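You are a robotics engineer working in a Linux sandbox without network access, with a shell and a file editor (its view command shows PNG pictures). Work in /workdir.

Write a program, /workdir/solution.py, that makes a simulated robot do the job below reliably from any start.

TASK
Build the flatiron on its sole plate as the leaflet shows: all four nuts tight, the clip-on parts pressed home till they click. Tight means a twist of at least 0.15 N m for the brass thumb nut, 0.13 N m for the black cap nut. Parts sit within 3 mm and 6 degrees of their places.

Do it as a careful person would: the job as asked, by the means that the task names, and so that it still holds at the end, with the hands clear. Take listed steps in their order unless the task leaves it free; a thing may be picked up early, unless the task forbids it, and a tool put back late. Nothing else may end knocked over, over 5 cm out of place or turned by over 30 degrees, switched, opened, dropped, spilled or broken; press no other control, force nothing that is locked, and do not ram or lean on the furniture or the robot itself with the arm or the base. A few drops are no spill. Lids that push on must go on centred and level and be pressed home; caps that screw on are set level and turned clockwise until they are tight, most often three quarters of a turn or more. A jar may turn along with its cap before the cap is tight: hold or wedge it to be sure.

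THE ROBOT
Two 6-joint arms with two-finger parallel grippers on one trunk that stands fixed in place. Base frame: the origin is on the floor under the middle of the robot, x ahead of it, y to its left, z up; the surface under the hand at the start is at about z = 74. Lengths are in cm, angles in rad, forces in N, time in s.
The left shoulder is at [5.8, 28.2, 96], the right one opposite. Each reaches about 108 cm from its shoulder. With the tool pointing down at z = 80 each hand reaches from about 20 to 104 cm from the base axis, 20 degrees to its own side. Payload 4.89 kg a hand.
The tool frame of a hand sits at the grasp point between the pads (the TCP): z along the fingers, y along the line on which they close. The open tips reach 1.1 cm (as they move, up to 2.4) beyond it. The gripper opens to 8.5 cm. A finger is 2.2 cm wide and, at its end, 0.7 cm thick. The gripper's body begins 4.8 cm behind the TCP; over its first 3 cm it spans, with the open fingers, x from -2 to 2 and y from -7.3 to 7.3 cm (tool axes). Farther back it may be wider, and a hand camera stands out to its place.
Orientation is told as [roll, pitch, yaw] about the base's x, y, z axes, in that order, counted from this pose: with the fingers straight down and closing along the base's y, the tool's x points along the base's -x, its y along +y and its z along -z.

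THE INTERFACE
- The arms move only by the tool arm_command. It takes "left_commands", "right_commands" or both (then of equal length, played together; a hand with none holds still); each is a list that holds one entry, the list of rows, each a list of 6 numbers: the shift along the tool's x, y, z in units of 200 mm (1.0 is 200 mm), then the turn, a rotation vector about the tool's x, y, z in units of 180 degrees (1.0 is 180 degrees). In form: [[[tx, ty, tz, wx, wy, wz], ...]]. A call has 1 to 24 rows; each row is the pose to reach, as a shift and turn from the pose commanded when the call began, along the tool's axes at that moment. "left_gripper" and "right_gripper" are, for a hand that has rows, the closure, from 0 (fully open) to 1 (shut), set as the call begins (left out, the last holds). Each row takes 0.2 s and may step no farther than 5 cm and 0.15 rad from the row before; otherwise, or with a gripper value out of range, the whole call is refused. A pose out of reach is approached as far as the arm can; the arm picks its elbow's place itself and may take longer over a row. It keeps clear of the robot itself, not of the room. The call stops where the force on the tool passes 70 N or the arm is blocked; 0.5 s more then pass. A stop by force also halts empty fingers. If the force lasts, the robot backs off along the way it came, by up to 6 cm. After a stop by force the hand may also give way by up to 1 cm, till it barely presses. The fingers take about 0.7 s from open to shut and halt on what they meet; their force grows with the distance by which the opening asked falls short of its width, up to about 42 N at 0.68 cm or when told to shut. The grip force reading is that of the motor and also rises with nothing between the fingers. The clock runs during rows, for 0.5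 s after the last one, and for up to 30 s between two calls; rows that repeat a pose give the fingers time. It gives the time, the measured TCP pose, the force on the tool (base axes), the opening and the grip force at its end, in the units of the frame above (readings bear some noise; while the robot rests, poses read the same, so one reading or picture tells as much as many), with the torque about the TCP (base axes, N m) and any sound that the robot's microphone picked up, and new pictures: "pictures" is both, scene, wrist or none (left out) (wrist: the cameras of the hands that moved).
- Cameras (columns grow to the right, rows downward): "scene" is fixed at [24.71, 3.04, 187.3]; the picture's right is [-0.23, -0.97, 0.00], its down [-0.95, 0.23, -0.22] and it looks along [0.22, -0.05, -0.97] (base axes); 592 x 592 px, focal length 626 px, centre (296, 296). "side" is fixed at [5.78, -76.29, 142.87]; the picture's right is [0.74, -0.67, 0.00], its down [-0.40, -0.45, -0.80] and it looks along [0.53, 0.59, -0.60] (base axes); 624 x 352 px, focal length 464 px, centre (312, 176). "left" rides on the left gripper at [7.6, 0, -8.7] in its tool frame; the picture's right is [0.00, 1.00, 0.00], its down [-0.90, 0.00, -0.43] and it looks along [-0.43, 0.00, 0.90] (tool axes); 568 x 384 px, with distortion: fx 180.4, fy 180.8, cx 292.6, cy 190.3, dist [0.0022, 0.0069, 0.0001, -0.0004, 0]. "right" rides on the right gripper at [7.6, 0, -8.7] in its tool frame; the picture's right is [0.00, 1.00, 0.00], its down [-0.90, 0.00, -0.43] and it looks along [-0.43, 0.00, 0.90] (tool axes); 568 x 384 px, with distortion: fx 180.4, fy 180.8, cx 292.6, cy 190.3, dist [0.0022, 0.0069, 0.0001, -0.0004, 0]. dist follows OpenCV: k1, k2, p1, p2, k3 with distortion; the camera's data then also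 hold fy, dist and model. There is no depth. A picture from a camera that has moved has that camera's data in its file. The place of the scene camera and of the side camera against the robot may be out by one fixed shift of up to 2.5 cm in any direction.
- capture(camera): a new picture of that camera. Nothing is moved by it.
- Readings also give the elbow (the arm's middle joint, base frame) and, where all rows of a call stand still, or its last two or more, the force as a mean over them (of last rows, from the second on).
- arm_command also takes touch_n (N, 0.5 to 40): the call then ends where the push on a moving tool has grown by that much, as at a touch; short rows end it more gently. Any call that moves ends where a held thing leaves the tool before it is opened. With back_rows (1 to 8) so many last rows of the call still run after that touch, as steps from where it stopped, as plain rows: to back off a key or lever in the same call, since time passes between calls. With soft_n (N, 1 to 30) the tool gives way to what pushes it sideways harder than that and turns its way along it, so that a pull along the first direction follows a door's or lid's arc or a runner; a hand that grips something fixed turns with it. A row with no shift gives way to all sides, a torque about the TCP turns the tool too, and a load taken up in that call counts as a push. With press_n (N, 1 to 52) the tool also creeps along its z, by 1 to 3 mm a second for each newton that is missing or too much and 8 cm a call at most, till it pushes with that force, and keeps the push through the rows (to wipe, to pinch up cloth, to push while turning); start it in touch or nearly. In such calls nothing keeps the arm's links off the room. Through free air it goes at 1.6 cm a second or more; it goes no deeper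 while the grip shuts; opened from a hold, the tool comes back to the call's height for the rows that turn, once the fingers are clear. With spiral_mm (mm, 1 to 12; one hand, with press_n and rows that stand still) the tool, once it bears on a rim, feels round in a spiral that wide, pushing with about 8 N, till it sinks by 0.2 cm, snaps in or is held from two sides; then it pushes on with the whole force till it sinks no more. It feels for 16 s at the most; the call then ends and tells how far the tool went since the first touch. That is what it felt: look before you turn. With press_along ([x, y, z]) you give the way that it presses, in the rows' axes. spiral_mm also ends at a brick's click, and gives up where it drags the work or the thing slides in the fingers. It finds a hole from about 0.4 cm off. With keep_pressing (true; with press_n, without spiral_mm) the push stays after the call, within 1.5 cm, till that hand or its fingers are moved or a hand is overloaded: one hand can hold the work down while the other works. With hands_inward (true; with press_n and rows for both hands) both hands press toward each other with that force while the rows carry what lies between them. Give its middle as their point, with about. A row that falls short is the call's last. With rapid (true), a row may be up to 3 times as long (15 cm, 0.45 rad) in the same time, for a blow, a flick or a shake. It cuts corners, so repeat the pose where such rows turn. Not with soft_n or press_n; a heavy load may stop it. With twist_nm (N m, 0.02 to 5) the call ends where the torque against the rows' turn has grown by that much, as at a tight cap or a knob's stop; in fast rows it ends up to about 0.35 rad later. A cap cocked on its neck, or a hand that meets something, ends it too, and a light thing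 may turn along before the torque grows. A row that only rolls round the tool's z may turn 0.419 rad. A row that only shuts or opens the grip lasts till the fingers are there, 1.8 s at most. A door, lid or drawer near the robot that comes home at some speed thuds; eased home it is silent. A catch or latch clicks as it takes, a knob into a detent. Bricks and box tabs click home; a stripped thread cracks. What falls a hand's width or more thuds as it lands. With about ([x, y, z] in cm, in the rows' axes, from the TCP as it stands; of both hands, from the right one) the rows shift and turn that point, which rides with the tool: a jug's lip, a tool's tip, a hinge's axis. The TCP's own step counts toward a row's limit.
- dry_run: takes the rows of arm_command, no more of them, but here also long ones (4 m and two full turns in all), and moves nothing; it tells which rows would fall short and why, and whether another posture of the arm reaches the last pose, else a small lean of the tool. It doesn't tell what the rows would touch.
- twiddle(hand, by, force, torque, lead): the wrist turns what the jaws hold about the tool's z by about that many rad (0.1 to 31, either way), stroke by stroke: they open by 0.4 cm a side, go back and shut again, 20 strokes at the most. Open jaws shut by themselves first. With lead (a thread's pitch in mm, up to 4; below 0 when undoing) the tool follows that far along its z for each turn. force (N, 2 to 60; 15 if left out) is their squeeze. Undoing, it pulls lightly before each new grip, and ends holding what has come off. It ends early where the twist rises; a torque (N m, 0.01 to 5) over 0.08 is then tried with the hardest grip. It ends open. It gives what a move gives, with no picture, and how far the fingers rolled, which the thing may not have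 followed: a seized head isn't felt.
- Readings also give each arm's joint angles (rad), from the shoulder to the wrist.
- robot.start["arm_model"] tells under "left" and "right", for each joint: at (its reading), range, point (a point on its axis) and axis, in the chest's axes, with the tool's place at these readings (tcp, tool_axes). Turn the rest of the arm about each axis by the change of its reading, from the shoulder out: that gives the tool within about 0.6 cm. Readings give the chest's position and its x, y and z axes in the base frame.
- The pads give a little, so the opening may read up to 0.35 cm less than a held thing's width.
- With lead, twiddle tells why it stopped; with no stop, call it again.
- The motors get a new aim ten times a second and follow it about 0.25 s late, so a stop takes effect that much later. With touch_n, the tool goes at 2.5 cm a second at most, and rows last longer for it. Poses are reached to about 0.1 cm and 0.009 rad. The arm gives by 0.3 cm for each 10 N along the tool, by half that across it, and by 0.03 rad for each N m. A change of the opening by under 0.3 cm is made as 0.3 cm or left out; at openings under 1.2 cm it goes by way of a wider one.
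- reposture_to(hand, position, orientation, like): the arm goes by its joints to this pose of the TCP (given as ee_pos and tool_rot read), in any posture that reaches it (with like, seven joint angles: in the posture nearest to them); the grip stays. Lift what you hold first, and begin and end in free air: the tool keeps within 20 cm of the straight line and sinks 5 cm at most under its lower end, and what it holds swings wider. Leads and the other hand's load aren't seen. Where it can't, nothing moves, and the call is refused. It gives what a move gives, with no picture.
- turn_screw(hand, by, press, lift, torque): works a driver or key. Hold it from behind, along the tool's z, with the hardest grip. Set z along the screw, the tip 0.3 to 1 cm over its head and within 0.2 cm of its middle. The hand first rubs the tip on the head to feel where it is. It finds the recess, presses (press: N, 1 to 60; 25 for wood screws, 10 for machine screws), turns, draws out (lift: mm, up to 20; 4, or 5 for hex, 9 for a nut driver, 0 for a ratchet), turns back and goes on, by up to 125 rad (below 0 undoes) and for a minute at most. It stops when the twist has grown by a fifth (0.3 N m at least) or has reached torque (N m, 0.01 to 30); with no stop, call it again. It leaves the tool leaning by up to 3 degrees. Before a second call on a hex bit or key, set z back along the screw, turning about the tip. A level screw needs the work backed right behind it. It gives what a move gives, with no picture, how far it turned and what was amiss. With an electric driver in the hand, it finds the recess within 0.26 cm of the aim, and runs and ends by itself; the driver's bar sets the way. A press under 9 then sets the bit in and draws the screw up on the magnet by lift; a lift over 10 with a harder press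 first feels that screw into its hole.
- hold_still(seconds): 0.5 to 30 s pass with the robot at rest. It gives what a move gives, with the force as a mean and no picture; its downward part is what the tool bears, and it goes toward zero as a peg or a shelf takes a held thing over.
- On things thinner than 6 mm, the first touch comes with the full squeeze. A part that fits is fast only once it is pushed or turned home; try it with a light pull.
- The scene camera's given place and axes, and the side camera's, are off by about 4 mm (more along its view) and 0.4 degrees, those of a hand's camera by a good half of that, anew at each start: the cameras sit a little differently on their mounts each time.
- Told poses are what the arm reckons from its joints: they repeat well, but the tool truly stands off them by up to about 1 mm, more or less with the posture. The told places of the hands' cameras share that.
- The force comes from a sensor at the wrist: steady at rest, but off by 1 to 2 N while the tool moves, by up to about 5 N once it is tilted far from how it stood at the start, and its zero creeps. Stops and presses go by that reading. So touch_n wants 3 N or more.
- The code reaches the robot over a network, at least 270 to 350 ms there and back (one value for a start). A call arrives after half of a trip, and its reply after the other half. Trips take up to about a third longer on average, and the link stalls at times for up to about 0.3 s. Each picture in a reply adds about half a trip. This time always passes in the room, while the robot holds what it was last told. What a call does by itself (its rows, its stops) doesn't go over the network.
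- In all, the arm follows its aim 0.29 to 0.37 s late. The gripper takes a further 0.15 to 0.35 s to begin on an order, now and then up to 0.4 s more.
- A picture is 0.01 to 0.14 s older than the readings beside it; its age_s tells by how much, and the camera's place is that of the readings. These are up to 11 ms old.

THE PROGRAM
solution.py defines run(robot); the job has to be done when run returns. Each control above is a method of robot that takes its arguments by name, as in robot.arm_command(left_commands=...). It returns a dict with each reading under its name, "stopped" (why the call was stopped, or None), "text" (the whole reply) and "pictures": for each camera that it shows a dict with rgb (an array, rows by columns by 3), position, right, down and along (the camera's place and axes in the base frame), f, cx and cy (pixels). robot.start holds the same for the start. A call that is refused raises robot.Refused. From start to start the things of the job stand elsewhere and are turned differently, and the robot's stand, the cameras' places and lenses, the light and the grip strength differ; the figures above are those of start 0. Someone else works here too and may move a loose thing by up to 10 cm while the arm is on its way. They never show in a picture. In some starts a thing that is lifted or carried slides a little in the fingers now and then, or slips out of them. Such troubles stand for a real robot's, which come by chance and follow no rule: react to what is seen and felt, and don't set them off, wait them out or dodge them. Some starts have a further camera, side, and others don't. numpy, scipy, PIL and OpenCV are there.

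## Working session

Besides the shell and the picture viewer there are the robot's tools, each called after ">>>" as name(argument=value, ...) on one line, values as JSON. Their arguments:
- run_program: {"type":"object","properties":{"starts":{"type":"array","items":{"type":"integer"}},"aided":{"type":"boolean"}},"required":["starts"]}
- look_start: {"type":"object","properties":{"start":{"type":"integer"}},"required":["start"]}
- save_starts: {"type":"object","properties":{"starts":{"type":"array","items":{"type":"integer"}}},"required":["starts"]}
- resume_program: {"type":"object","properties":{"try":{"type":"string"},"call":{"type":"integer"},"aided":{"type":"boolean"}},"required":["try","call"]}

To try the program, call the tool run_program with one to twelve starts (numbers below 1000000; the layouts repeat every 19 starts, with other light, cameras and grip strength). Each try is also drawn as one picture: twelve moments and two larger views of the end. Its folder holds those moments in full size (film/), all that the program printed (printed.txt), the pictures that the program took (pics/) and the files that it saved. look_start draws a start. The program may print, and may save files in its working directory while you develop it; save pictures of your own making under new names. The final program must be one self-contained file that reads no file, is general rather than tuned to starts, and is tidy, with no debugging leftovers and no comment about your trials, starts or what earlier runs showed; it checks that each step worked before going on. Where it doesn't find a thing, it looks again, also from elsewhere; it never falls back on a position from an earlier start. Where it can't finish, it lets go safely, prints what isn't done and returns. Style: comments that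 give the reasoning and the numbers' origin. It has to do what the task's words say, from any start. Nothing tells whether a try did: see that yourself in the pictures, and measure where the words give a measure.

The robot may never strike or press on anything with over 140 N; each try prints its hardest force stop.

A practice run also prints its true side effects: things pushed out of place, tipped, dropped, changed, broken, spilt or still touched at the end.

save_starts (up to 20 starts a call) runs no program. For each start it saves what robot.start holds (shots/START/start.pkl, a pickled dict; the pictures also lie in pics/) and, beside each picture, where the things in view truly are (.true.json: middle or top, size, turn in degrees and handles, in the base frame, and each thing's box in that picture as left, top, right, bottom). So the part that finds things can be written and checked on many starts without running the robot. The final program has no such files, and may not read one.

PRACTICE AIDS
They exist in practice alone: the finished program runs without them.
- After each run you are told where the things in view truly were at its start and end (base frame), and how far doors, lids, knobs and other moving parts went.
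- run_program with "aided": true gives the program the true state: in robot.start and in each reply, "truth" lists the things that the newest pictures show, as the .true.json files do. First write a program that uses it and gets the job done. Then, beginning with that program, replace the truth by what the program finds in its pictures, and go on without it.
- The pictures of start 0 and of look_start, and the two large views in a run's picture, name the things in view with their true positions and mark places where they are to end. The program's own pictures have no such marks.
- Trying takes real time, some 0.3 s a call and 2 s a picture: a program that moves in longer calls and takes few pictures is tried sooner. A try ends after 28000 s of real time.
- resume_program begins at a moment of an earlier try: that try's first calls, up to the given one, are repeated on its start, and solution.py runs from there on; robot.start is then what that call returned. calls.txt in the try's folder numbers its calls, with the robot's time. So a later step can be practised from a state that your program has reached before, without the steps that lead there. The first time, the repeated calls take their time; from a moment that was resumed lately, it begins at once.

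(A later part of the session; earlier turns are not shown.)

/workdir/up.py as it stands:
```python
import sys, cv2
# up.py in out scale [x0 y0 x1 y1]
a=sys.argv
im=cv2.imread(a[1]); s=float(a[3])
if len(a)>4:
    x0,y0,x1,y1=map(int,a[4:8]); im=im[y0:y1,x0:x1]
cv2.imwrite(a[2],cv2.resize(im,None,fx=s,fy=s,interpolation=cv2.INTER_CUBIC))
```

View /workdir/v/a.png

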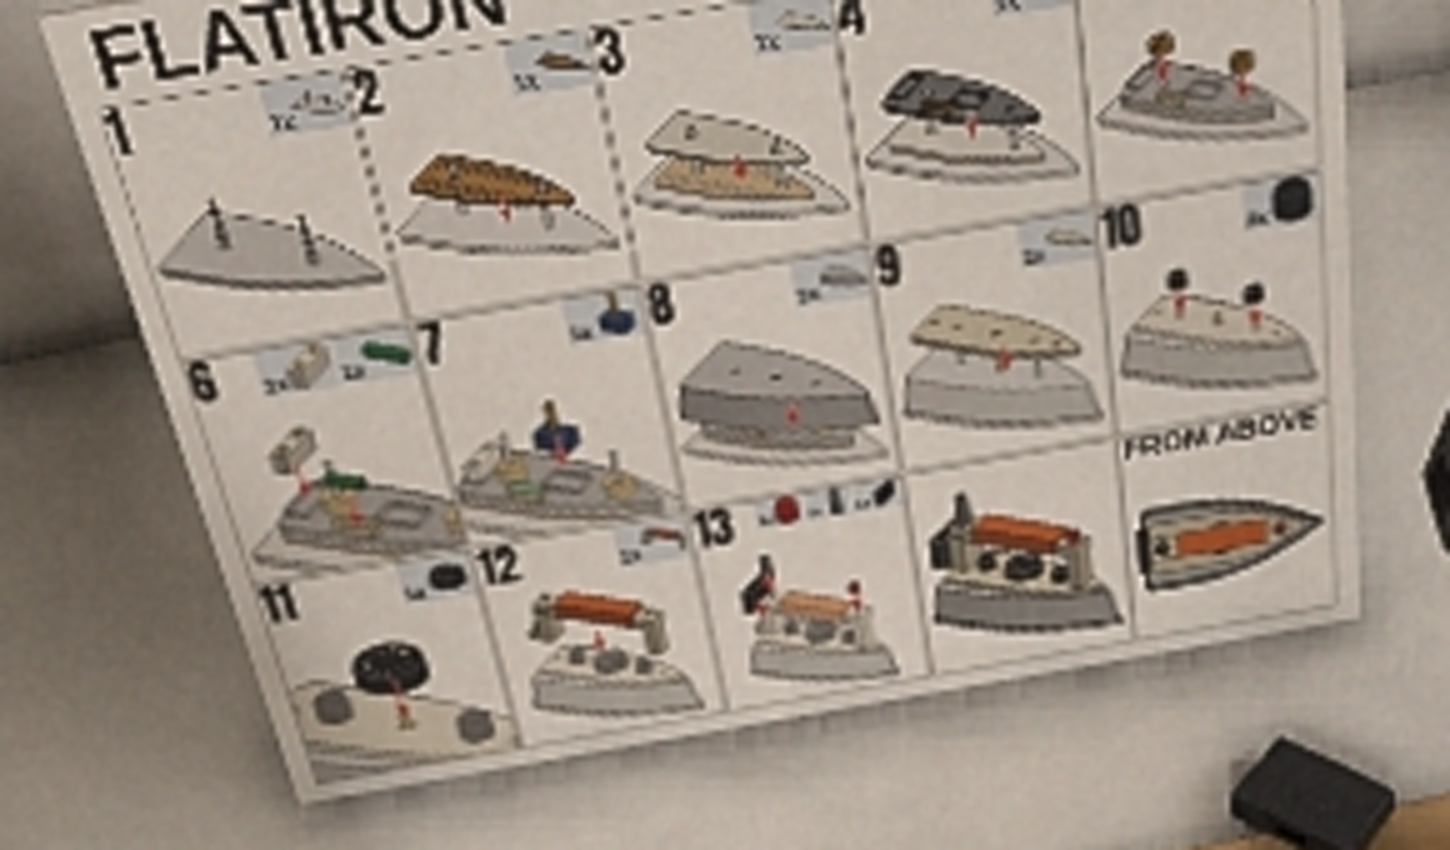

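View /workdir/v/b.png

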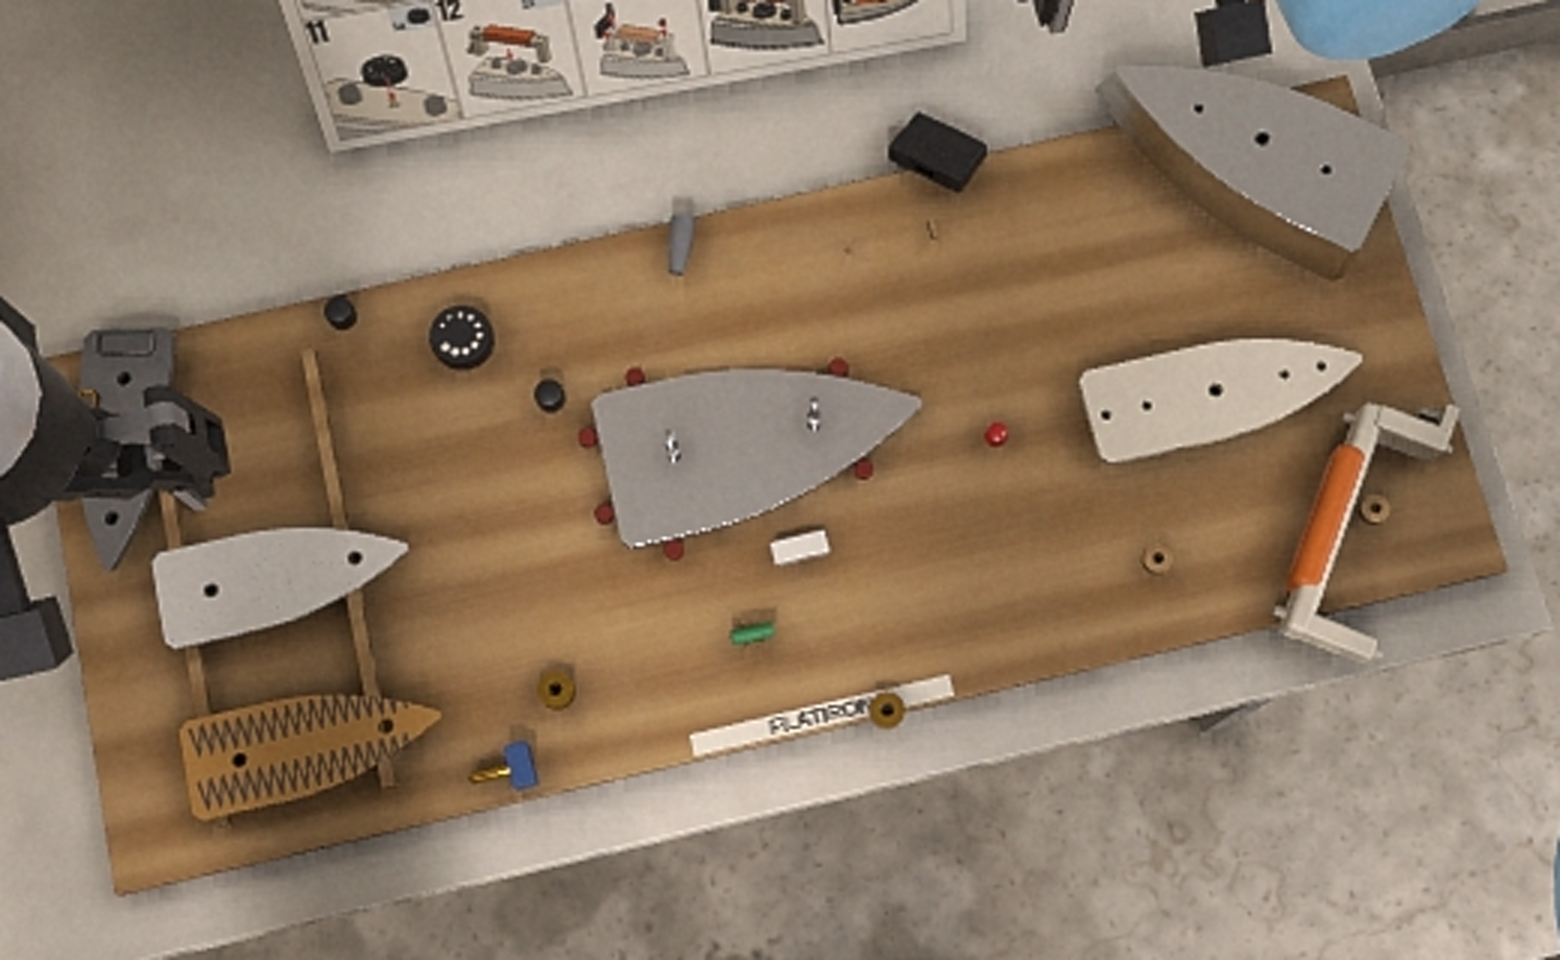

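View /workdir/v/c.png

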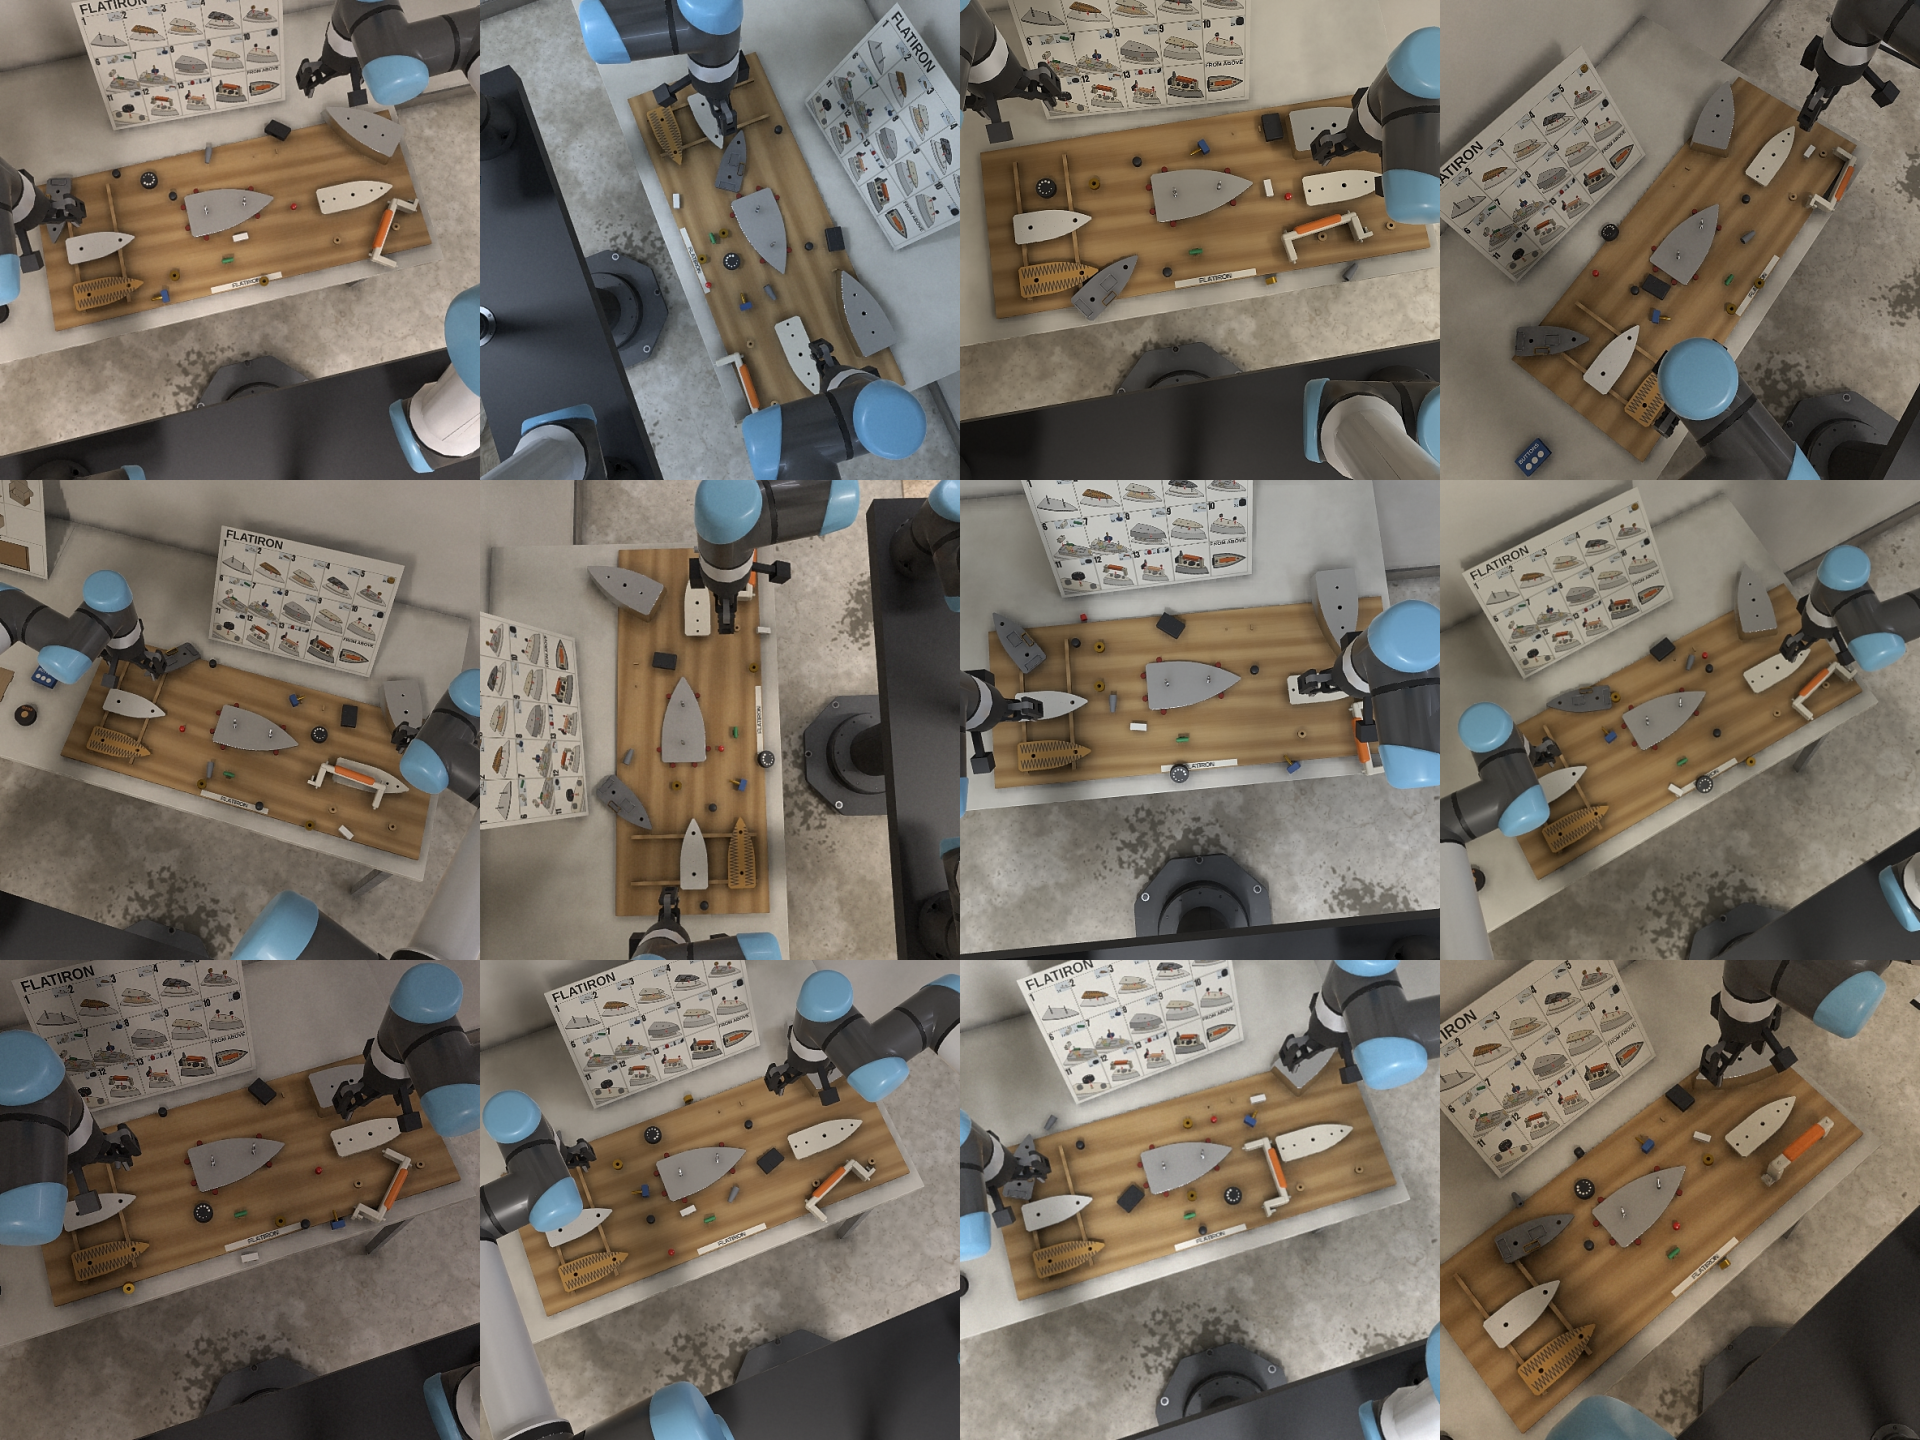

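```bash
cd /workdir; python3 - <<'E'
import json,glob,collections
D=collections.defaultdict(list)
for i in range(19):
    seen={}
    for f in glob.glob(f'shots/{i}/pics/*.true.json'):
        for t in json.load(open(f))['things']:
            seen[(t['name'],tuple(t['centre']))]=t
    for t in seen.values(): D[t['name']].append((i,t))
for n,l in D.items():
    print('==',n,l[0][1]['size'],set(k for _,t in l for k in t))
    print('; '.join(f"{i}:{t['centre'][0]},{t['centre'][1]} y{t['yaw']:.0f} t{t['tilt']} z{t['foot_top_z'][0]}-{t['foot_top_z'][1]}" for i,t in l))
E
```

```text
== heating element [15.2, 6.0, 0.4] {'size', 'name', 'tilt', 'foot_top_z', 'yaw', 'centre', 'box'}
0:45.0,26.3 y-90 t0 z75.8-76.2; 1:45.0,26.3 y-90 t0 z75.8-76.2; 2:40.0,16.3 y-90 t0 z75.8-76.2; 3:60.0,16.3 y-90 t0 z75.8-76.2; 4:55.0,16.3 y-90 t0 z75.8-76.2; 5:50.0,26.3 y-90 t0 z75.8-76.2; 6:55.0,26.3 y-90 t0 z75.8-76.2; 7:55.0,21.3 y-90 t0 z75.8-76.2; 8:50.0,21.3 y-90 t0 z75.8-76.2; 9:50.0,36.3 y-90 t0 z75.8-76.2; 10:55.0,21.3 y-90 t0 z75.8-76.2; 11:40.0,31.3 y-90 t0 z75.8-76.2; 12:40.0,31.3 y-90 t0 z75.8-76.2; 13:50.0,26.3 y-90 t0 z75.8-76.2; 14:55.0,21.3 y-90 t0 z75.8-76.2; 15:50.0,16.3 y-90 t0 z75.8-76.2; 16:50.0,21.3 y-90 t0 z75.8-76.2; 17:55.0,26.3 y-90 t0 z75.8-76.2; 18:50.0,21.3 y-90 t0 z75.8-76.2
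== insulating plate [15.2, 6.0, 0.4] {'size', 'name', 'tilt', 'foot_top_z', 'yaw', 'centre', 'box'}
0:55.5,26.3 y-90 t0 z75.8-76.2; 1:55.5,26.3 y-90 t0 z75.8-76.2; 2:50.5,16.3 y-90 t0 z75.8-76.2; 3:70.5,16.3 y-90 t0 z75.8-76.2; 4:65.5,16.3 y-90 t0 z75.8-76.2; 5:60.5,26.3 y-90 t0 z75.8-76.2; 6:65.5,26.3 y-90 t0 z75.8-76.2; 7:65.5,21.3 y-90 t0 z75.8-76.2; 8:60.5,21.3 y-90 t0 z75.8-76.2; 9:60.5,36.3 y-90 t0 z75.8-76.2; 10:65.5,21.3 y-90 t0 z75.8-76.2; 11:50.5,31.3 y-90 t0 z75.8-76.2; 12:50.5,31.3 y-90 t0 z75.8-76.2; 13:60.5,26.3 y-90 t0 z75.8-76.2; 14:65.5,21.3 y-90 t0 z75.8-76.2; 15:60.5,16.3 y-90 t0 z75.8-76.2; 16:60.5,21.3 y-90 t0 z75.8-76.2; 17:65.5,26.3 y-90 t0 z75.8-76.2; 18:60.5,21.3 y-90 t0 z75.8-76.2
== pressure plate [15.2, 6.0, 1.2] {'size', 'name', 'tilt', 'foot_top_z', 'yaw', 'centre', 'box'}
0:65.7,34.9 y166 t11 z74.5-77.5; 1:57.3,15.3 y54 t0 z74.9-76.1; 2:37.2,7.0 y-54 t9 z74.7-77.2; 3:83.1,21.5 y-143 t0 z75.8-77.0; 4:79.4,12.3 y143 t14 z73.9-78.9; 5:75.4,15.5 y136 t0 z74.9-76.1; 6:80.2,33.3 y35 t0 z75.8-77.0; 7:80.9,7.8 y67 t0 z74.9-76.1; 8:74.6,30.4 y67 t8 z74.4-77.8; 9:76.9,38.1 y-37 t7 z74.5-77.4; 10:77.3,26.3 y-23 t13 z74.4-78.1; 11:60.7,21.2 y-102 t4 z74.9-77.1; 12:58.2,42.6 y167 t0 z74.9-76.1; 13:69.0,32.4 y97 t7 z74.9-78.0; 14:77.2,31.4 y-145 t8 z74.4-77.4; 15:71.4,8.3 y-8 t7 z74.7-77.0; 16:79.5,22.0 y-45 t7 z73.9-77.1; 17:75.5,26.7 y40 t6 z74.7-77.3; 18:75.3,10.2 y-113 t0 z74.9-76.1
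== steel cover [19.6, 9.7, 3.5] {'size', 'name', 'tilt', 'foot_top_z', 'yaw', 'centre', 'box'}
0:69.3,-37.6 y49 t0 z74.9-78.4; 1:69.8,-27.4 y92 t0 z74.9-78.4; 2:60.8,-42.9 y-90 t0 z74.9-78.4; 3:85.3,-42.8 y-70 t0 z74.9-78.4; 4:80.6,-46.9 y-160 t0 z74.9-78.4; 5:76.8,-36.3 y-28 t0 z74.9-78.4; 6:78.9,-36.1 y-180 t0 z74.9-78.4; 7:82.4,-41.3 y-21 t0 z74.9-78.4; 8:70.8,-37.9 y-90 t0 z74.9-78.4; 9:79.0,-26.6 y10 t0 z74.9-78.4; 10:83.2,-44.1 y-65 t0 z74.9-78.4; 11:62.5,-31.6 y76 t0 z74.9-78.4; 12:63.8,-27.6 y-113 t0 z74.9-78.4; 13:70.8,-32.9 y-90 t0 z74.9-78.4; 14:77.4,-39.7 y82 t0 z74.9-78.4; 15:70.8,-42.9 y-90 t0 z74.9-78.4; 16:73.9,-43.2 y-135 t0 z74.9-78.4; 17:84.9,-38.6 y-54 t7 z73.6-79.3; 18:76.3,-42.2 y44 t0 z74.9-78.4
== handle deck [17.4, 6.0, 0.7] {'size', 'name', 'tilt', 'foot_top_z', 'yaw', 'centre', 'box'}
0:53.8,-32.4 y-90 t0 z75.8-76.5; 1:53.8,-32.4 y-90 t0 z75.8-76.5; 2:48.8,-42.4 y-90 t0 z75.8-76.5; 3:68.8,-42.4 y-90 t0 z75.8-76.5; 4:63.8,-42.4 y-90 t0 z75.8-76.5; 5:58.8,-32.4 y-90 t0 z75.8-76.5; 6:63.8,-32.4 y-90 t0 z75.8-76.5; 7:63.8,-37.4 y-90 t0 z75.8-76.5; 8:58.8,-37.4 y-90 t0 z75.8-76.5; 9:58.8,-22.4 y-90 t0 z75.8-76.5; 10:63.8,-37.4 y-90 t0 z75.8-76.5; 11:48.8,-27.4 y-90 t0 z75.8-76.5; 12:48.8,-27.4 y-90 t0 z75.8-76.5; 13:58.8,-32.4 y-90 t0 z75.8-76.5; 14:63.8,-37.4 y-90 t0 z75.8-76.5; 15:58.8,-42.4 y-90 t0 z75.8-76.5; 16:58.8,-37.4 y-90 t0 z75.8-76.5; 17:63.8,-32.4 y-90 t0 z75.8-76.5; 18:58.8,-37.4 y-90 t0 z75.8-76.5
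== brass thumb nut [2.2, 2.2, 1.1] {'size', 'name', 'tilt', 'foot_top_z', 'yaw', 'centre', 'box'}
0:39.2,-7.3 y138 t0 z74.9-76.0; 0:44.9,11.7 y41 t0 z74.9-76.0; 1:48.3,-0.3 y177 t0 z74.9-76.0; 1:41.5,-4.0 y-115 t0 z74.9-76.0; 2:32.6,-24.1 y97 t90 z73.6-76.5; 2:57.4,7.3 y31 t0 z74.9-76.0; 3:54.8,-13.8 y24 t0 z74.9-76.0; 3:56.6,-5.6 y178 t0 z74.9-76.0; 4:51.6,-5.1 y-5 t0 z74.9-76.0; 4:49.4,-31.4 y-96 t0 z74.9-76.0; 5:45.8,-15.8 y29 t0 z74.9-76.0; 5:64.1,11.3 y38 t0 z74.9-76.0; 6:68.5,16.1 y162 t0 z74.9-76.0; 6:77.0,15.5 y-101 t0 z74.9-76.0; 7:47.9,-19.1 y86 t26 z74.0-76.0; 7:77.1,-0.1 y-21 t0 z74.9-76.0; 8:43.2,19.8 y155 t35 z73.8-76.3; 8:46.7,-12.7 y144 t0 z74.9-76.0; 9:70.1,24.0 y-75 t0 z74.9-76.0; 9:79.2,3.5 y92 t90 z73.6-76.5; 10:76.0,-11.3 y-21 t0 z74.9-76.0; 10:59.7,-7.3 y167 t0 z74.9-76.0; 11:32.7,-1.5 y-98 t90 z73.6-76.5; 11:50.5,-13.4 y-81 t0 z74.9-76.0; 12:44.7,-3.2 y124 t0 z74.9-76.0; 12:44.8,3.4 y0 t0 z74.9-76.0; 13:77.5,-5.8 y-127 t0 z74.9-76.0; 13:60.4,14.9 y-131 t0 z74.9-76.0; 14:47.9,19.9 y-160 t28 z73.8-76.1; 14:76.4,-9.8 y121 t0 z74.9-76.0; 15:56.3,3.8 y-52 t0 z74.9-76.0; 15:72.8,-17.2 y178 t0 z74.9-76.0; 16:45.5,10.7 y123 t0 z74.9-76.0; 16:64.2,8.8 y-65 t0 z74.9-76.0; 17:76.2,14.4 y-178 t0 z74.9-76.0; 17:55.6,-5.9 y-50 t0 z74.9-76.0; 18:55.2,10.7 y-132 t0 z74.9-76.0; 18:77.6,-16.6 y48 t0 z74.9-76.0
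== thermal fuse [2.6, 0.9, 0.9] {'size', 'name', 'tilt', 'foot_top_z', 'yaw', 'centre', 'box'}
0:45.5,-0.5 y-90 t0 z75.7-76.6; 1:45.5,-0.5 y-90 t0 z75.7-76.6; 2:40.5,-10.5 y-90 t0 z75.7-76.6; 3:60.5,-10.5 y-90 t0 z75.7-76.6; 4:55.5,-10.5 y-90 t0 z75.7-76.6; 5:50.5,-0.5 y-90 t0 z75.7-76.6; 6:55.5,-0.5 y-90 t0 z75.7-76.6; 7:55.5,-5.5 y-90 t0 z75.7-76.6; 8:50.5,-5.5 y-90 t0 z75.7-76.6; 9:50.5,9.5 y-90 t0 z75.7-76.6; 10:55.5,-5.5 y-90 t0 z75.7-76.6; 11:40.5,4.5 y-90 t0 z75.7-76.6; 12:40.5,4.5 y-90 t0 z75.7-76.6; 13:50.5,-0.5 y-90 t0 z75.7-76.6; 14:55.5,-5.5 y-90 t0 z75.7-76.6; 15:50.5,-10.5 y-90 t0 z75.7-76.6; 16:50.5,-5.5 y-90 t0 z75.7-76.6; 17:55.5,-0.5 y-90 t0 z75.7-76.6; 18:50.5,-5.5 y-90 t0 z75.7-76.6
== terminal block [1.1, 3.4, 1.4] {'size', 'name', 'tilt', 'foot_top_z', 'yaw', 'centre', 'box'}
0:50.1,-4.5 y25 t90 z74.9-76.0; 1:41.0,10.9 y161 t90 z74.9-76.0; 2:50.9,-26.9 y169 t90 z74.9-76.0; 3:62.4,-47.8 y23 t90 z74.9-76.0; 4:50.2,-39.6 y-120 t90 z74.9-76.0; 5:43.2,-24.9 y-180 t90 z74.0-76.3; 6:59.1,8.5 y17 t90 z74.9-76.0; 7:50.7,-1.0 y-112 t90 z74.9-76.0; 8:41.8,-4.6 y180 t90 z74.0-75.1; 9:54.2,13.2 y13 t90 z74.9-76.0; 10:76.9,-28.3 y17 t90 z74.9-76.0; 11:55.0,-15.8 y5 t90 z74.9-76.0; 12:34.9,15.3 y-145 t90 z74.9-76.0; 13:46.5,-11.8 y24 t90 z74.9-76.0; 14:50.1,-9.4 y-180 t90 z74.9-76.0; 15:41.2,-39.7 y-26 t90 z74.0-75.1; 16:44.8,-39.1 y157 t90 z74.9-76.0; 17:58.4,-20.6 y19 t90 z74.9-76.0; 18:52.8,-12.1 y4 t90 z74.9-76.0
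== thermostat [2.6, 1.8, 3.8] {'size', 'name', 'tilt', 'foot_top_z', 'yaw', 'centre', 'box'}
0:40.9,15.8 y-178 t90 z74.9-76.7; 1:46.8,-16.3 y177 t90 z74.9-76.7; 2:60.9,-14.4 y-158 t90 z74.9-76.7; 3:67.6,4.6 y-64 t90 z74.9-76.7; 4:78.9,-21.0 y39 t90 z74.9-76.7; 5:50.4,11.1 y70 t90 z74.9-76.7; 6:48.7,-22.5 y121 t90 z74.0-76.6; 7:70.1,5.9 y102 t90 z74.9-76.7; 8:43.9,-23.7 y87 t81 z74.0-76.4; 9:62.2,21.5 y165 t90 z74.9-76.7; 10:73.0,-25.7 y40 t90 z74.9-76.7; 11:61.8,-6.0 y101 t90 z74.9-76.7; 12:41.9,-20.5 y177 t90 z74.9-76.7; 13:78.9,-21.0 y105 t90 z74.9-76.7; 14:51.5,-18.6 y43 t90 z74.9-76.7; 15:70.5,-27.6 y-17 t90 z74.9-76.7; 16:55.4,-25.2 y115 t90 z74.9-76.7; 17:64.0,-16.7 y-94 t90 z74.9-76.7; 18:43.6,-23.2 y68 t82 z74.0-76.3
== black cap nut [1.9, 1.9, 1.6] {'size', 'name', 'tilt', 'foot_top_z', 'yaw', 'centre', 'box'}
0:71.4,20.1 y-3 t0 z74.9-76.5; 0:63.1,8.4 y-90 t0 z74.9-76.5; 1:70.0,18.2 y108 t0 z74.9-76.5; 1:65.4,-10.4 y93 t0 z74.9-76.5; 2:37.5,-4.4 y40 t0 z74.9-76.5; 2:60.6,-1.8 y-179 t0 z74.9-76.5; 3:75.8,3.1 y128 t0 z74.9-76.5; 3:68.0,-28.8 y-178 t0 z74.9-76.5; 4:82.3,2.0 y-26 t0 z74.9-76.5; 4:50.5,-19.3 y125 t0 z74.9-76.5; 5:58.4,37.5 y142 t0 z74.9-76.5; 5:56.1,16.4 y-87 t0 z74.9-76.5; 6:78.5,20.5 y-118 t0 z74.9-76.5; 6:69.0,-17.1 y41 t0 z74.9-76.5; 7:57.5,-16.0 y-173 t0 z74.9-76.5; 7:72.2,-22.9 y-24 t0 z74.9-76.5; 8:77.4,3.5 y149 t0 z74.9-76.5; 8:44.7,-17.3 y122 t0 z74.9-76.5; 9:55.5,21.5 y58 t0 z74.9-76.5; 9:68.0,-7.0 y15 t0 z74.9-76.5; 10:78.3,13.2 y28 t0 z74.9-76.5; 10:51.7,-7.3 y-103 t0 z74.9-76.5; 11:69.1,4.9 y-139 t34 z73.8-76.5; 11:52.4,15.4 y80 t0 z74.9-76.5; 12:55.1,20.3 y83 t0 z74.9-76.5; 12:56.1,26.0 y98 t0 z74.9-76.5; 13:77.6,12.4 y-164 t0 z74.9-76.5; 13:71.3,-11.6 y1 t0 z74.9-76.5; 14:79.7,10.9 y135 t0 z74.9-76.5; 14:79.0,-15.8 y-90 t0 z74.9-76.5;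 15:77.4,-20.2 y47 t0 z74.9-76.5; 15:46.8,-20.9 y82 t0 z74.9-76.5; 16:74.1,-21.4 y-153 t0 z74.9-76.5; 16:51.8,11.3 y6 t0 z74.9-76.5; 17:70.9,36.8 y-58 t0 z74.9-76.5; 17:77.6,8.4 y83 t0 z74.9-76.5; 18:54.3,-2.3 y177 t0 z74.9-76.5; 18:41.2,-15.6 y57 t180 z74.0-75.6
== heat dial [4.0, 4.0, 1.3] {'size', 'name', 'tilt', 'foot_top_z', 'yaw', 'centre', 'box'}
0:68.1,13.0 y52 t0 z74.9-76.2; 1:47.6,-7.0 y-16 t0 z74.9-76.2; 2:58.1,16.9 y-113 t0 z74.9-76.2; 3:88.4,-4.2 y156 t27 z73.7-77.2; 4:71.4,-28.2 y-98 t0 z74.9-76.2; 5:43.6,5.7 y-120 t26 z73.6-77.3; 6:48.6,0.8 y-158 t26 z73.7-77.1; 7:48.6,-7.2 y71 t27 z73.7-77.2; 8:53.2,1.6 y-165 t0 z74.9-76.2; 9:73.8,14.2 y113 t0 z74.9-76.2; 10:57.1,-15.9 y-59 t0 z74.9-76.2; 11:61.9,9.0 y-32 t0 z74.9-76.2; 12:68.9,24.7 y-154 t20 z73.7-76.8; 13:50.3,-6.2 y31 t0 z74.9-76.2; 14:60.7,6.1 y-171 t0 z74.9-76.2; 15:46.2,-8.3 y-76 t0 z74.9-76.2; 16:78.3,-4.7 y-114 t28 z73.6-77.3; 17:63.4,11.6 y162 t0 z74.9-76.2; 18:77.8,-26.9 y113 t0 z74.9-76.2
== iron handle [16.9, 2.8, 6.8] {'size', 'name', 'tilt', 'foot_top_z', 'yaw', 'centre', 'box'}
0:43.8,-38.5 y145 t90 z74.9-77.7; 1:38.4,-34.4 y87 t90 z74.9-77.7; 2:39.5,-36.1 y98 t90 z74.9-77.7; 3:54.1,-43.6 y-83 t105 z73.9-78.7; 4:60.8,-37.0 y-94 t67 z74.7-79.9; 5:48.0,-39.4 y-94 t90 z74.9-77.7; 6:53.1,-39.7 y-176 t90 z74.9-77.7; 7:53.9,-43.2 y104 t90 z74.9-77.7; 8:46.9,-34.5 y-47 t90 z74.9-77.7; 9:46.3,-19.8 y112 t90 z74.9-77.7; 10:58.9,-24.4 y0 t90 z74.9-77.7; 11:39.5,-26.7 y-90 t0 z75.1-81.9; 12:36.3,-15.8 y-158 t90 z74.9-77.7; 13:45.5,-32.8 y116 t90 z74.9-77.7; 14:50.8,-37.2 y-62 t94 z74.5-78.5; 15:51.3,-44.7 y96 t90 z74.9-77.7; 16:47.0,-27.6 y-91 t90 z74.9-77.7; 17:54.5,-31.7 y-90 t0 z75.1-81.9; 18:49.5,-36.7 y-90 t0 z75.1-81.9
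== heel rest [1.4, 5.4, 3.6] {'size', 'name', 'tilt', 'foot_top_z', 'yaw', 'centre', 'box'}
0:73.5,-19.1 y0 t100 z74.0-77.0; 1:71.5,-11.1 y169 t90 z74.9-76.3; 2:63.4,-30.1 y-93 t90 z74.9-76.3; 3:72.5,-0.1 y92 t90 z74.9-76.3; 4:78.1,-34.0 y-78 t90 z74.9-76.3; 5:66.7,-17.9 y-96 t90 z74.9-76.3; 6:80.3,-0.1 y140 t90 z74.9-76.3; 7:82.1,-15.8 y-172 t90 z74.9-76.3; 8:75.5,-18.3 y113 t90 z74.9-76.3; 9:58.1,-8.2 y19 t90 z74.9-76.3; 10:63.1,5.7 y31 t90 z74.9-76.3; 11:64.7,-18.5 y-84 t90 z74.9-76.3; 12:67.0,11.0 y4 t90 z74.9-76.3; 13:70.9,10.9 y51 t90 z74.9-76.3; 14:77.3,3.3 y94 t90 z74.9-76.3; 15:78.8,-28.2 y0 t109 z74.0-76.7; 16:77.9,-16.1 y2 t90 z74.9-76.3; 17:77.9,-3.3 y-171 t90 z74.9-76.3; 18:70.1,-23.5 y-59 t90 z74.9-76.3
== cord guard [1.6, 1.6, 3.6] {'size', 'name', 'tilt', 'foot_top_z', 'yaw', 'centre', 'box'}
0:71.0,-1.6 y85 t97 z74.3-76.8; 1:53.1,-16.8 y-77 t97 z74.6-76.6; 2:31.9,-39.9 y42 t97 z73.4-75.9; 3:62.6,-21.4 y-179 t97 z74.3-76.8; 4:55.4,-5.8 y-96 t97 z74.3-76.8; 5:75.1,4.5 y173 t97 z74.3-76.8; 6:64.5,13.5 y100 t97 z74.3-76.8; 7:75.8,-19.6 y132 t97 z74.6-76.6; 8:69.5,15.4 y-117 t97 z74.3-76.8; 9:53.9,2.6 y-154 t97 z74.3-76.8; 10:85.8,18.5 y-138 t97 z73.4-75.9; 11:69.1,20.1 y43 t115 z73.5-76.9; 12:31.0,-2.0 y-22 t97 z73.4-75.9; 13:78.1,-13.7 y-73 t97 z74.3-76.8; 14:59.9,-3.8 y-2 t97 z74.6-76.6; 15:57.6,-26.9 y-136 t97 z74.6-76.6; 16:46.4,-5.0 y-167 t97 z74.3-76.8; 17:58.7,-25.3 y25 t97 z74.6-76.6; 18:44.9,-28.4 y-110 t97 z74.3-76.8
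```

View /workdir/v/d.png

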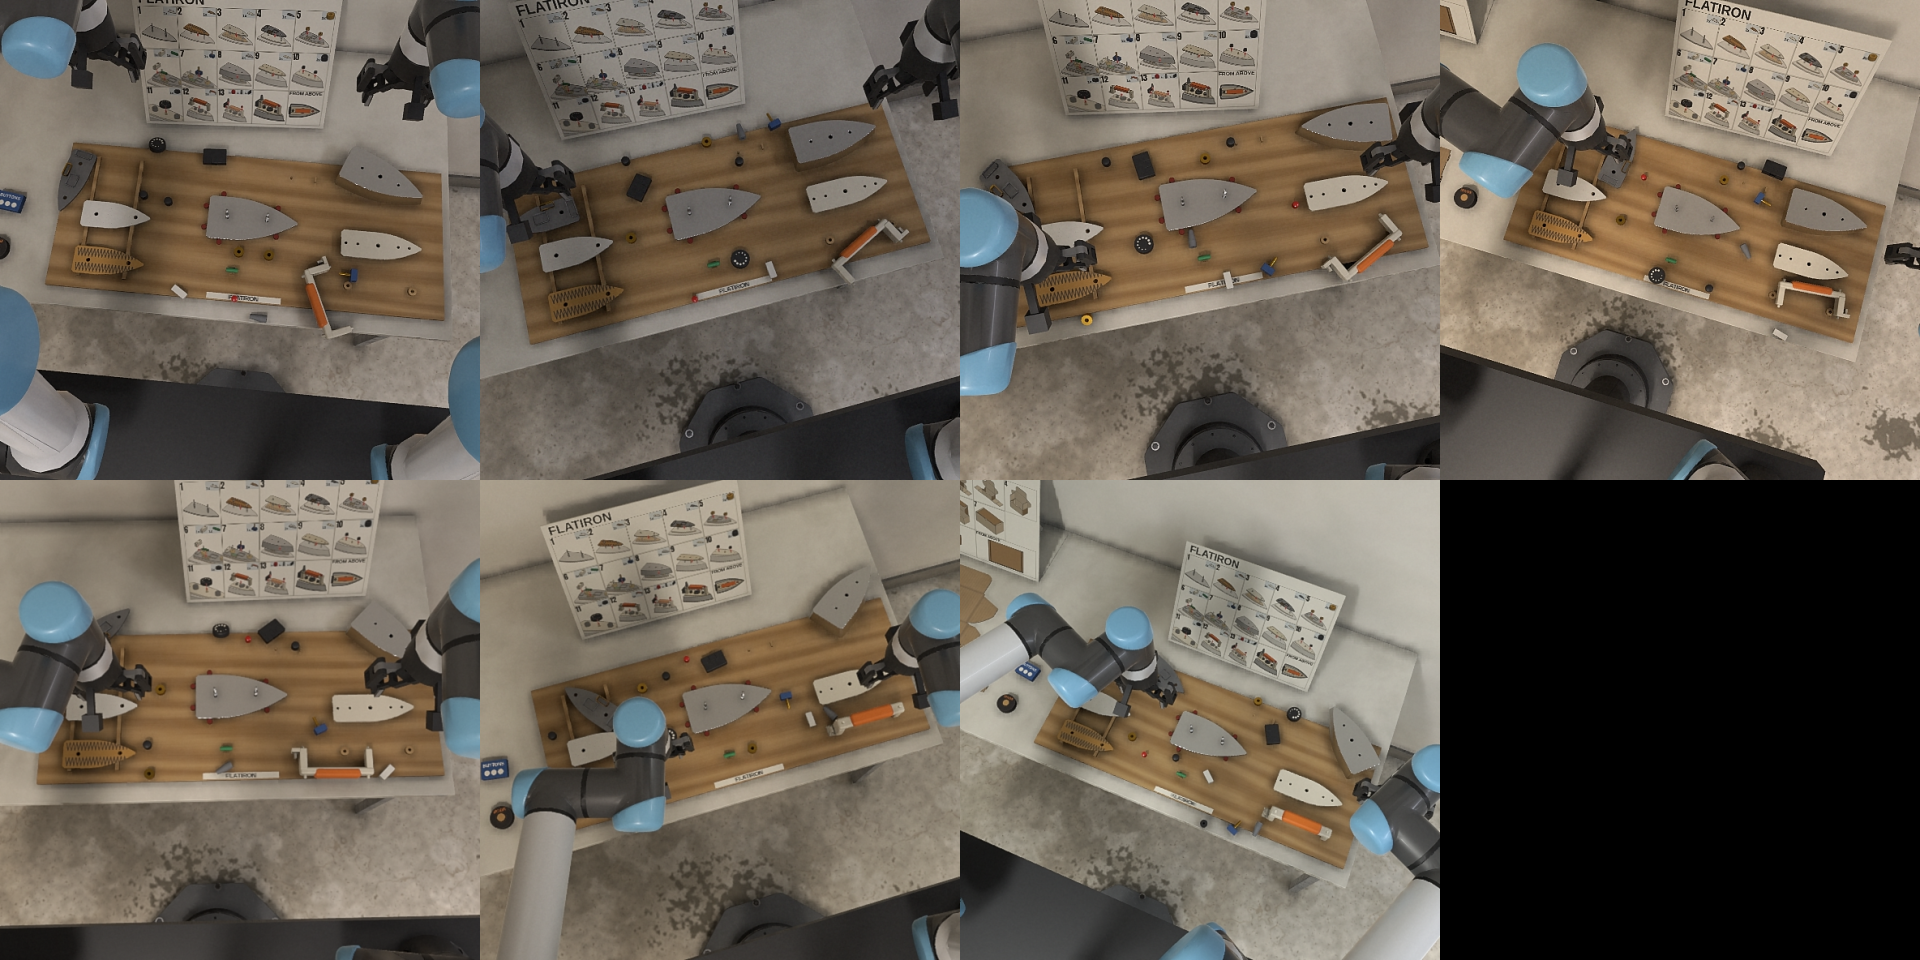

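```bash
cd /workdir
python3 - <<'E'
import pickle,numpy as np
s=pickle.load(open('shots/0/start.pkl','rb'))
p=s['pictures']['scene']
def bp(p,u,v,z):
    d=p['along']+p['right']*(u-p['cx'])/p['f']+p['down']*(v-p['cy'])/p['f']
    return p['position']+d*(z-p['position'][2])/d[2]
print(bp(p,141,160,74),bp(p,352,123,74))
for n,(u,v) in dict(c1=(69,407),c2=(532,300),c3=(479,135),s1=(254.5,261),s2=(301.5,251),tip=(337,244),lamp=(362,254.5)).items(): print(n,bp(p,u,v,75))
for i in range(19):
    s=pickle.load(open(f'shots/{i}/start.pkl','rb'))
    print(i,list(s['pictures']),s['left_ee_pos'],s['right_ee_pos'],s['left_tool_rot'],s['pictures']['scene']['position'],s['pictures']['scene']['f'],s['pictures']['left']['f'],s['pictures']['left']['rgb'].shape,s['chest position'])
E
```

```text
[83.48249398 20.08766815 74.        ] [ 81.51612877 -22.01443548  74.        ]
c1 [39.46435415 40.80349376 75.        ]
c2 [ 38.81148431 -44.95881713  75.        ]
c3 [ 72.72727737 -45.2984732   75.        ]
s1 [57.99145534  3.01146946 75.        ]
s2 [57.83518803 -5.96867848 75.        ]
tip [ 57.611183   -12.76902202  75.        ]
lamp [ 54.53139892 -16.80484261  75.        ]
0 ['scene', 'right', 'left', 'side'] [52.5, 27.84, 105.43] [68.43, -26.43, 101.56] [0.0, 0.0, 0.0] [ 24.71   3.04 187.3 ] 625.8 180.4 (384, 568, 3) [0.01, -0.0, 95.99]
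1 ['scene', 'right', 'left', 'side'] [53.38, 17.1, 102.63] [53.54, -34.1, 98.78] [0.0, -0.002, 0.0] [ 41.57 -16.18 177.21] 551.5 180.4 (384, 568, 3) [-0.0, 0.01, 96.0]
2 ['scene', 'right', 'left', 'side'] [62.36, 12.77, 103.68] [48.02, -36.52, 100.32] [0.0, 0.0, 0.002] [ 24.1   -8.01 178.9 ] 664.1 180.4 (384, 568, 3) [0.01, 0.02, 95.98]
3 ['scene', 'right', 'left', 'side'] [54.25, 14.25, 103.51] [62.73, -36.0, 108.3] [-0.002, 0.0, 0.001] [ 54.43  16.58 181.17] 617.6 180.4 (384, 568, 3) [0.0, -0.01, 96.0]
4 ['scene', 'right', 'left', 'side'] [64.91, 12.67, 99.06] [62.86, -48.08, 101.14] [0.0, 0.0, 0.0] [ 15.74 -25.75 213.84] 761.4 180.4 (384, 568, 3) [0.0, 0.01, 96.0]
5 ['scene', 'right', 'left', 'side'] [62.73, 35.62, 100.66] [52.68, -19.15, 108.98] [0.0, 0.0, 0.0] [ 52.54  12.59 188.76] 609.5 180.4 (384, 568, 3) [0.01, -0.0, 96.01]
6 ['scene', 'right', 'left', 'side'] [59.8, 27.72, 99.33] [58.85, -26.63, 104.99] [0.0, 0.0, 0.0] [ 43.87  -2.51 186.66] 652.9 180.4 (384, 568, 3) [0.01, -0.01, 96.03]
7 ['scene', 'right', 'left', 'side'] [63.08, 23.91, 98.76] [57.33, -36.04, 100.76] [0.002, 0.0, 0.002] [ 21.91  14.98 215.2 ] 784.4 180.4 (384, 568, 3) [-0.0, -0.0, 96.01]
8 ['scene', 'right', 'left', 'side'] [53.91, 15.34, 109.29] [54.88, -29.61, 101.07] [0.0, -0.002, 0.0] [ 22.27   2.35 182.42] 681.5 180.4 (384, 568, 3) [-0.0, -0.0, 96.01]
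9 ['scene', 'right', 'left', 'side'] [61.98, 33.25, 104.24] [61.73, -13.82, 106.07] [0.0, 0.0, 0.0] [ 19.91  19.81 216.56] 813.3 180.4 (384, 568, 3) [-0.01, 0.01, 96.0]
10 ['scene', 'right', 'left', 'side'] [65.9, 22.54, 98.95] [70.33, -33.84, 104.1] [0.0, 0.0, 0.0] [ 36.65  -3.04 186.64] 638.5 180.4 (384, 568, 3) [-0.01, 0.0, 96.0]
11 ['scene', 'right', 'left', 'side'] [66.0, 38.61, 105.34] [52.39, -19.76, 100.96] [0.0, 0.0, 0.0] [ 20.05  21.63 177.79] 690.5 180.4 (384, 568, 3) [0.01, -0.0, 96.0]
12 ['scene', 'right', 'left', 'side'] [66.28, 28.23, 106.96] [66.3, -21.59, 105.72] [0.0, 0.0, 0.0] [ 17.22   1.05 182.75] 628.8 180.4 (384, 568, 3) [0.03, 0.0, 96.0]
13 ['scene', 'right', 'left', 'side'] [62.77, 25.06, 103.47] [64.89, -36.03, 104.83] [0.0, 0.0, 0.0] [ 30.66   3.64 180.12] 627.6 180.4 (384, 568, 3) [0.01, -0.01, 96.0]
14 ['scene', 'right', 'left', 'side'] [53.14, 17.94, 106.64] [61.09, -39.12, 99.43] [0.0, 0.0, 0.0] [ 37.07  -2.07 185.23] 669.0 180.4 (384, 568, 3) [0.01, -0.0, 95.99]
15 ['scene', 'right', 'left', 'side'] [64.25, 7.65, 101.81] [60.01, -53.15, 102.33] [0.0, 0.0, 0.0] [ 42.59 -15.01 180.34] 550.6 180.4 (384, 568, 3) [-0.0, 0.02, 95.99]
16 ['scene', 'right', 'left', 'side'] [54.49, 13.05, 100.74] [51.25, -33.74, 109.2] [0.0, 0.0, 0.0] [ 26.19  -8.26 182.67] 639.3 180.4 (384, 568, 3) [-0.01, -0.01, 95.99]
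17 ['scene', 'right', 'left', 'side'] [54.03, 14.79, 98.41] [56.14, -31.77, 104.05] [0.0, 0.002, -0.003] [ 26.52   8.93 220.67] 813.3 180.4 (384, 568, 3) [-0.01, -0.0, 96.01]
18 ['scene', 'right', 'left', 'side'] [55.85, 4.5, 106.83] [52.61, -49.94, 104.99] [0.0, 0.0, 0.0] [ 14.86 -26.67 218.79] 707.0 180.4 (384, 568, 3) [0.01, -0.01, 95.99]
```

```bash
cd /workdir; python3 - <<'E'
import pickle,numpy as np
s=pickle.load(open('shots/0/start.pkl','rb'))
p=s['pictures']['side']
def bp(p,u,v,z,k=2):
    d=p['along']+p['right']*(u-p['cx'])/p['f']+p['down']*(v-p['cy'])/p['f']
    return p['position']+d*(z-p['position'][k])/d[k]
b=bp(p,405,168,74);print(b,bp(p,447,47,b[1],1))
E
cat > mot.py <<'E'
import numpy as np, pickle, cv2, time, os, sys
from scipy.spatial.transform import Rotation as Rot
R0=np.diag([-1.,1,-1])
def rot(r=0,p=0,y=0): return Rot.from_euler('xyz',[r,p,y]).as_matrix()@R0
def rv(v): return Rot.from_rotvec(v).as_matrix()
class Arm:
    def __init__(s,robot,h):
        s.robot=robot; s.h=h; s.take(robot.start); s.sync()
    def take(s,r):
        s.r=r; s.p=np.array(r[s.h+'_ee_pos']); s.R=rot(*r[s.h+'_tool_rot']); s.w=r[s.h+'_gripper_width']; s.f=np.array(r[s.h+'_wrist_force'])
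    def sync(s): s.cp=s.p.copy(); s.cR=s.R.copy()
    def rows(s,poses):
        return [list(s.cR.T@(p-s.cp)/20)+list(Rot.from_matrix(s.cR.T@R).as_rotvec()/np.pi) for p,R in poses]
    def go(s,p=None,R=None,step=4.,astep=.14,grip=None,**kw):
        p=s.cp.copy() if p is None else np.array(p,float); R=s.cR if R is None else R
        w=Rot.from_matrix(s.cR.T@R).as_rotvec(); d=p-s.cp
        n=int(max(1,np.ceil(np.linalg.norm(d)/step),np.ceil(np.linalg.norm(w)/astep)))
        poses=[(s.cp+d*k/n,s.cR@rv(w*k/n)) for k in range(1,n+1)]
        while poses:
            c,poses=poses[:20],poses[20:]
            a={s.h+'_commands':[s.rows(c)]}
            if grip is not None: a[s.h+'_gripper']=grip
            r=s.robot.arm_command(**a,**kw); s.take(r)
            if r['stopped']: s.sync(); break
            s.cp,s.cR=c[-1]
        return r
    def pic(s,name=None):
        r=s.robot.capture(camera=s.h); p=r['pictures'][s.h]
        if name:
            p=dict(p); p['tcp']=s.p; p['R']=s.R; p['truth']=r.get('truth'); p['w']=s.w
            pickle.dump(p,open(name+'.pkl','wb'))
        return p
E
cat mot.py > solution.py; cat >> solution.py <<'E'
def run(robot):
    print(os.getcwd(), os.path.exists('/workdir/mot.py'), sys.version, os.cpu_count(), [a for a in dir(robot) if not a.startswith('_')])
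    print(robot.start.get('truth'))
    L=Arm(robot,'left'); A=Arm(robot,'right')
    t=time.time()
    r=L.go([50,45,105]); print(r['text'], time.time()-t, r.keys())
    r=A.go([62,-5,100]); print(r['text'], time.time()-t)
    r=robot.capture(camera='right'); print(r['text'],r.keys(), time.time()-t)
    A.go([70,-1,100],rot(0,-.8,0)); A.pic('a0')
    print(A.r['text'], time.time()-t)
E
```

```text
[ 86.20429696 -21.99983814  74.        ] [ 95.48370593 -21.99983814 103.04684651]
```

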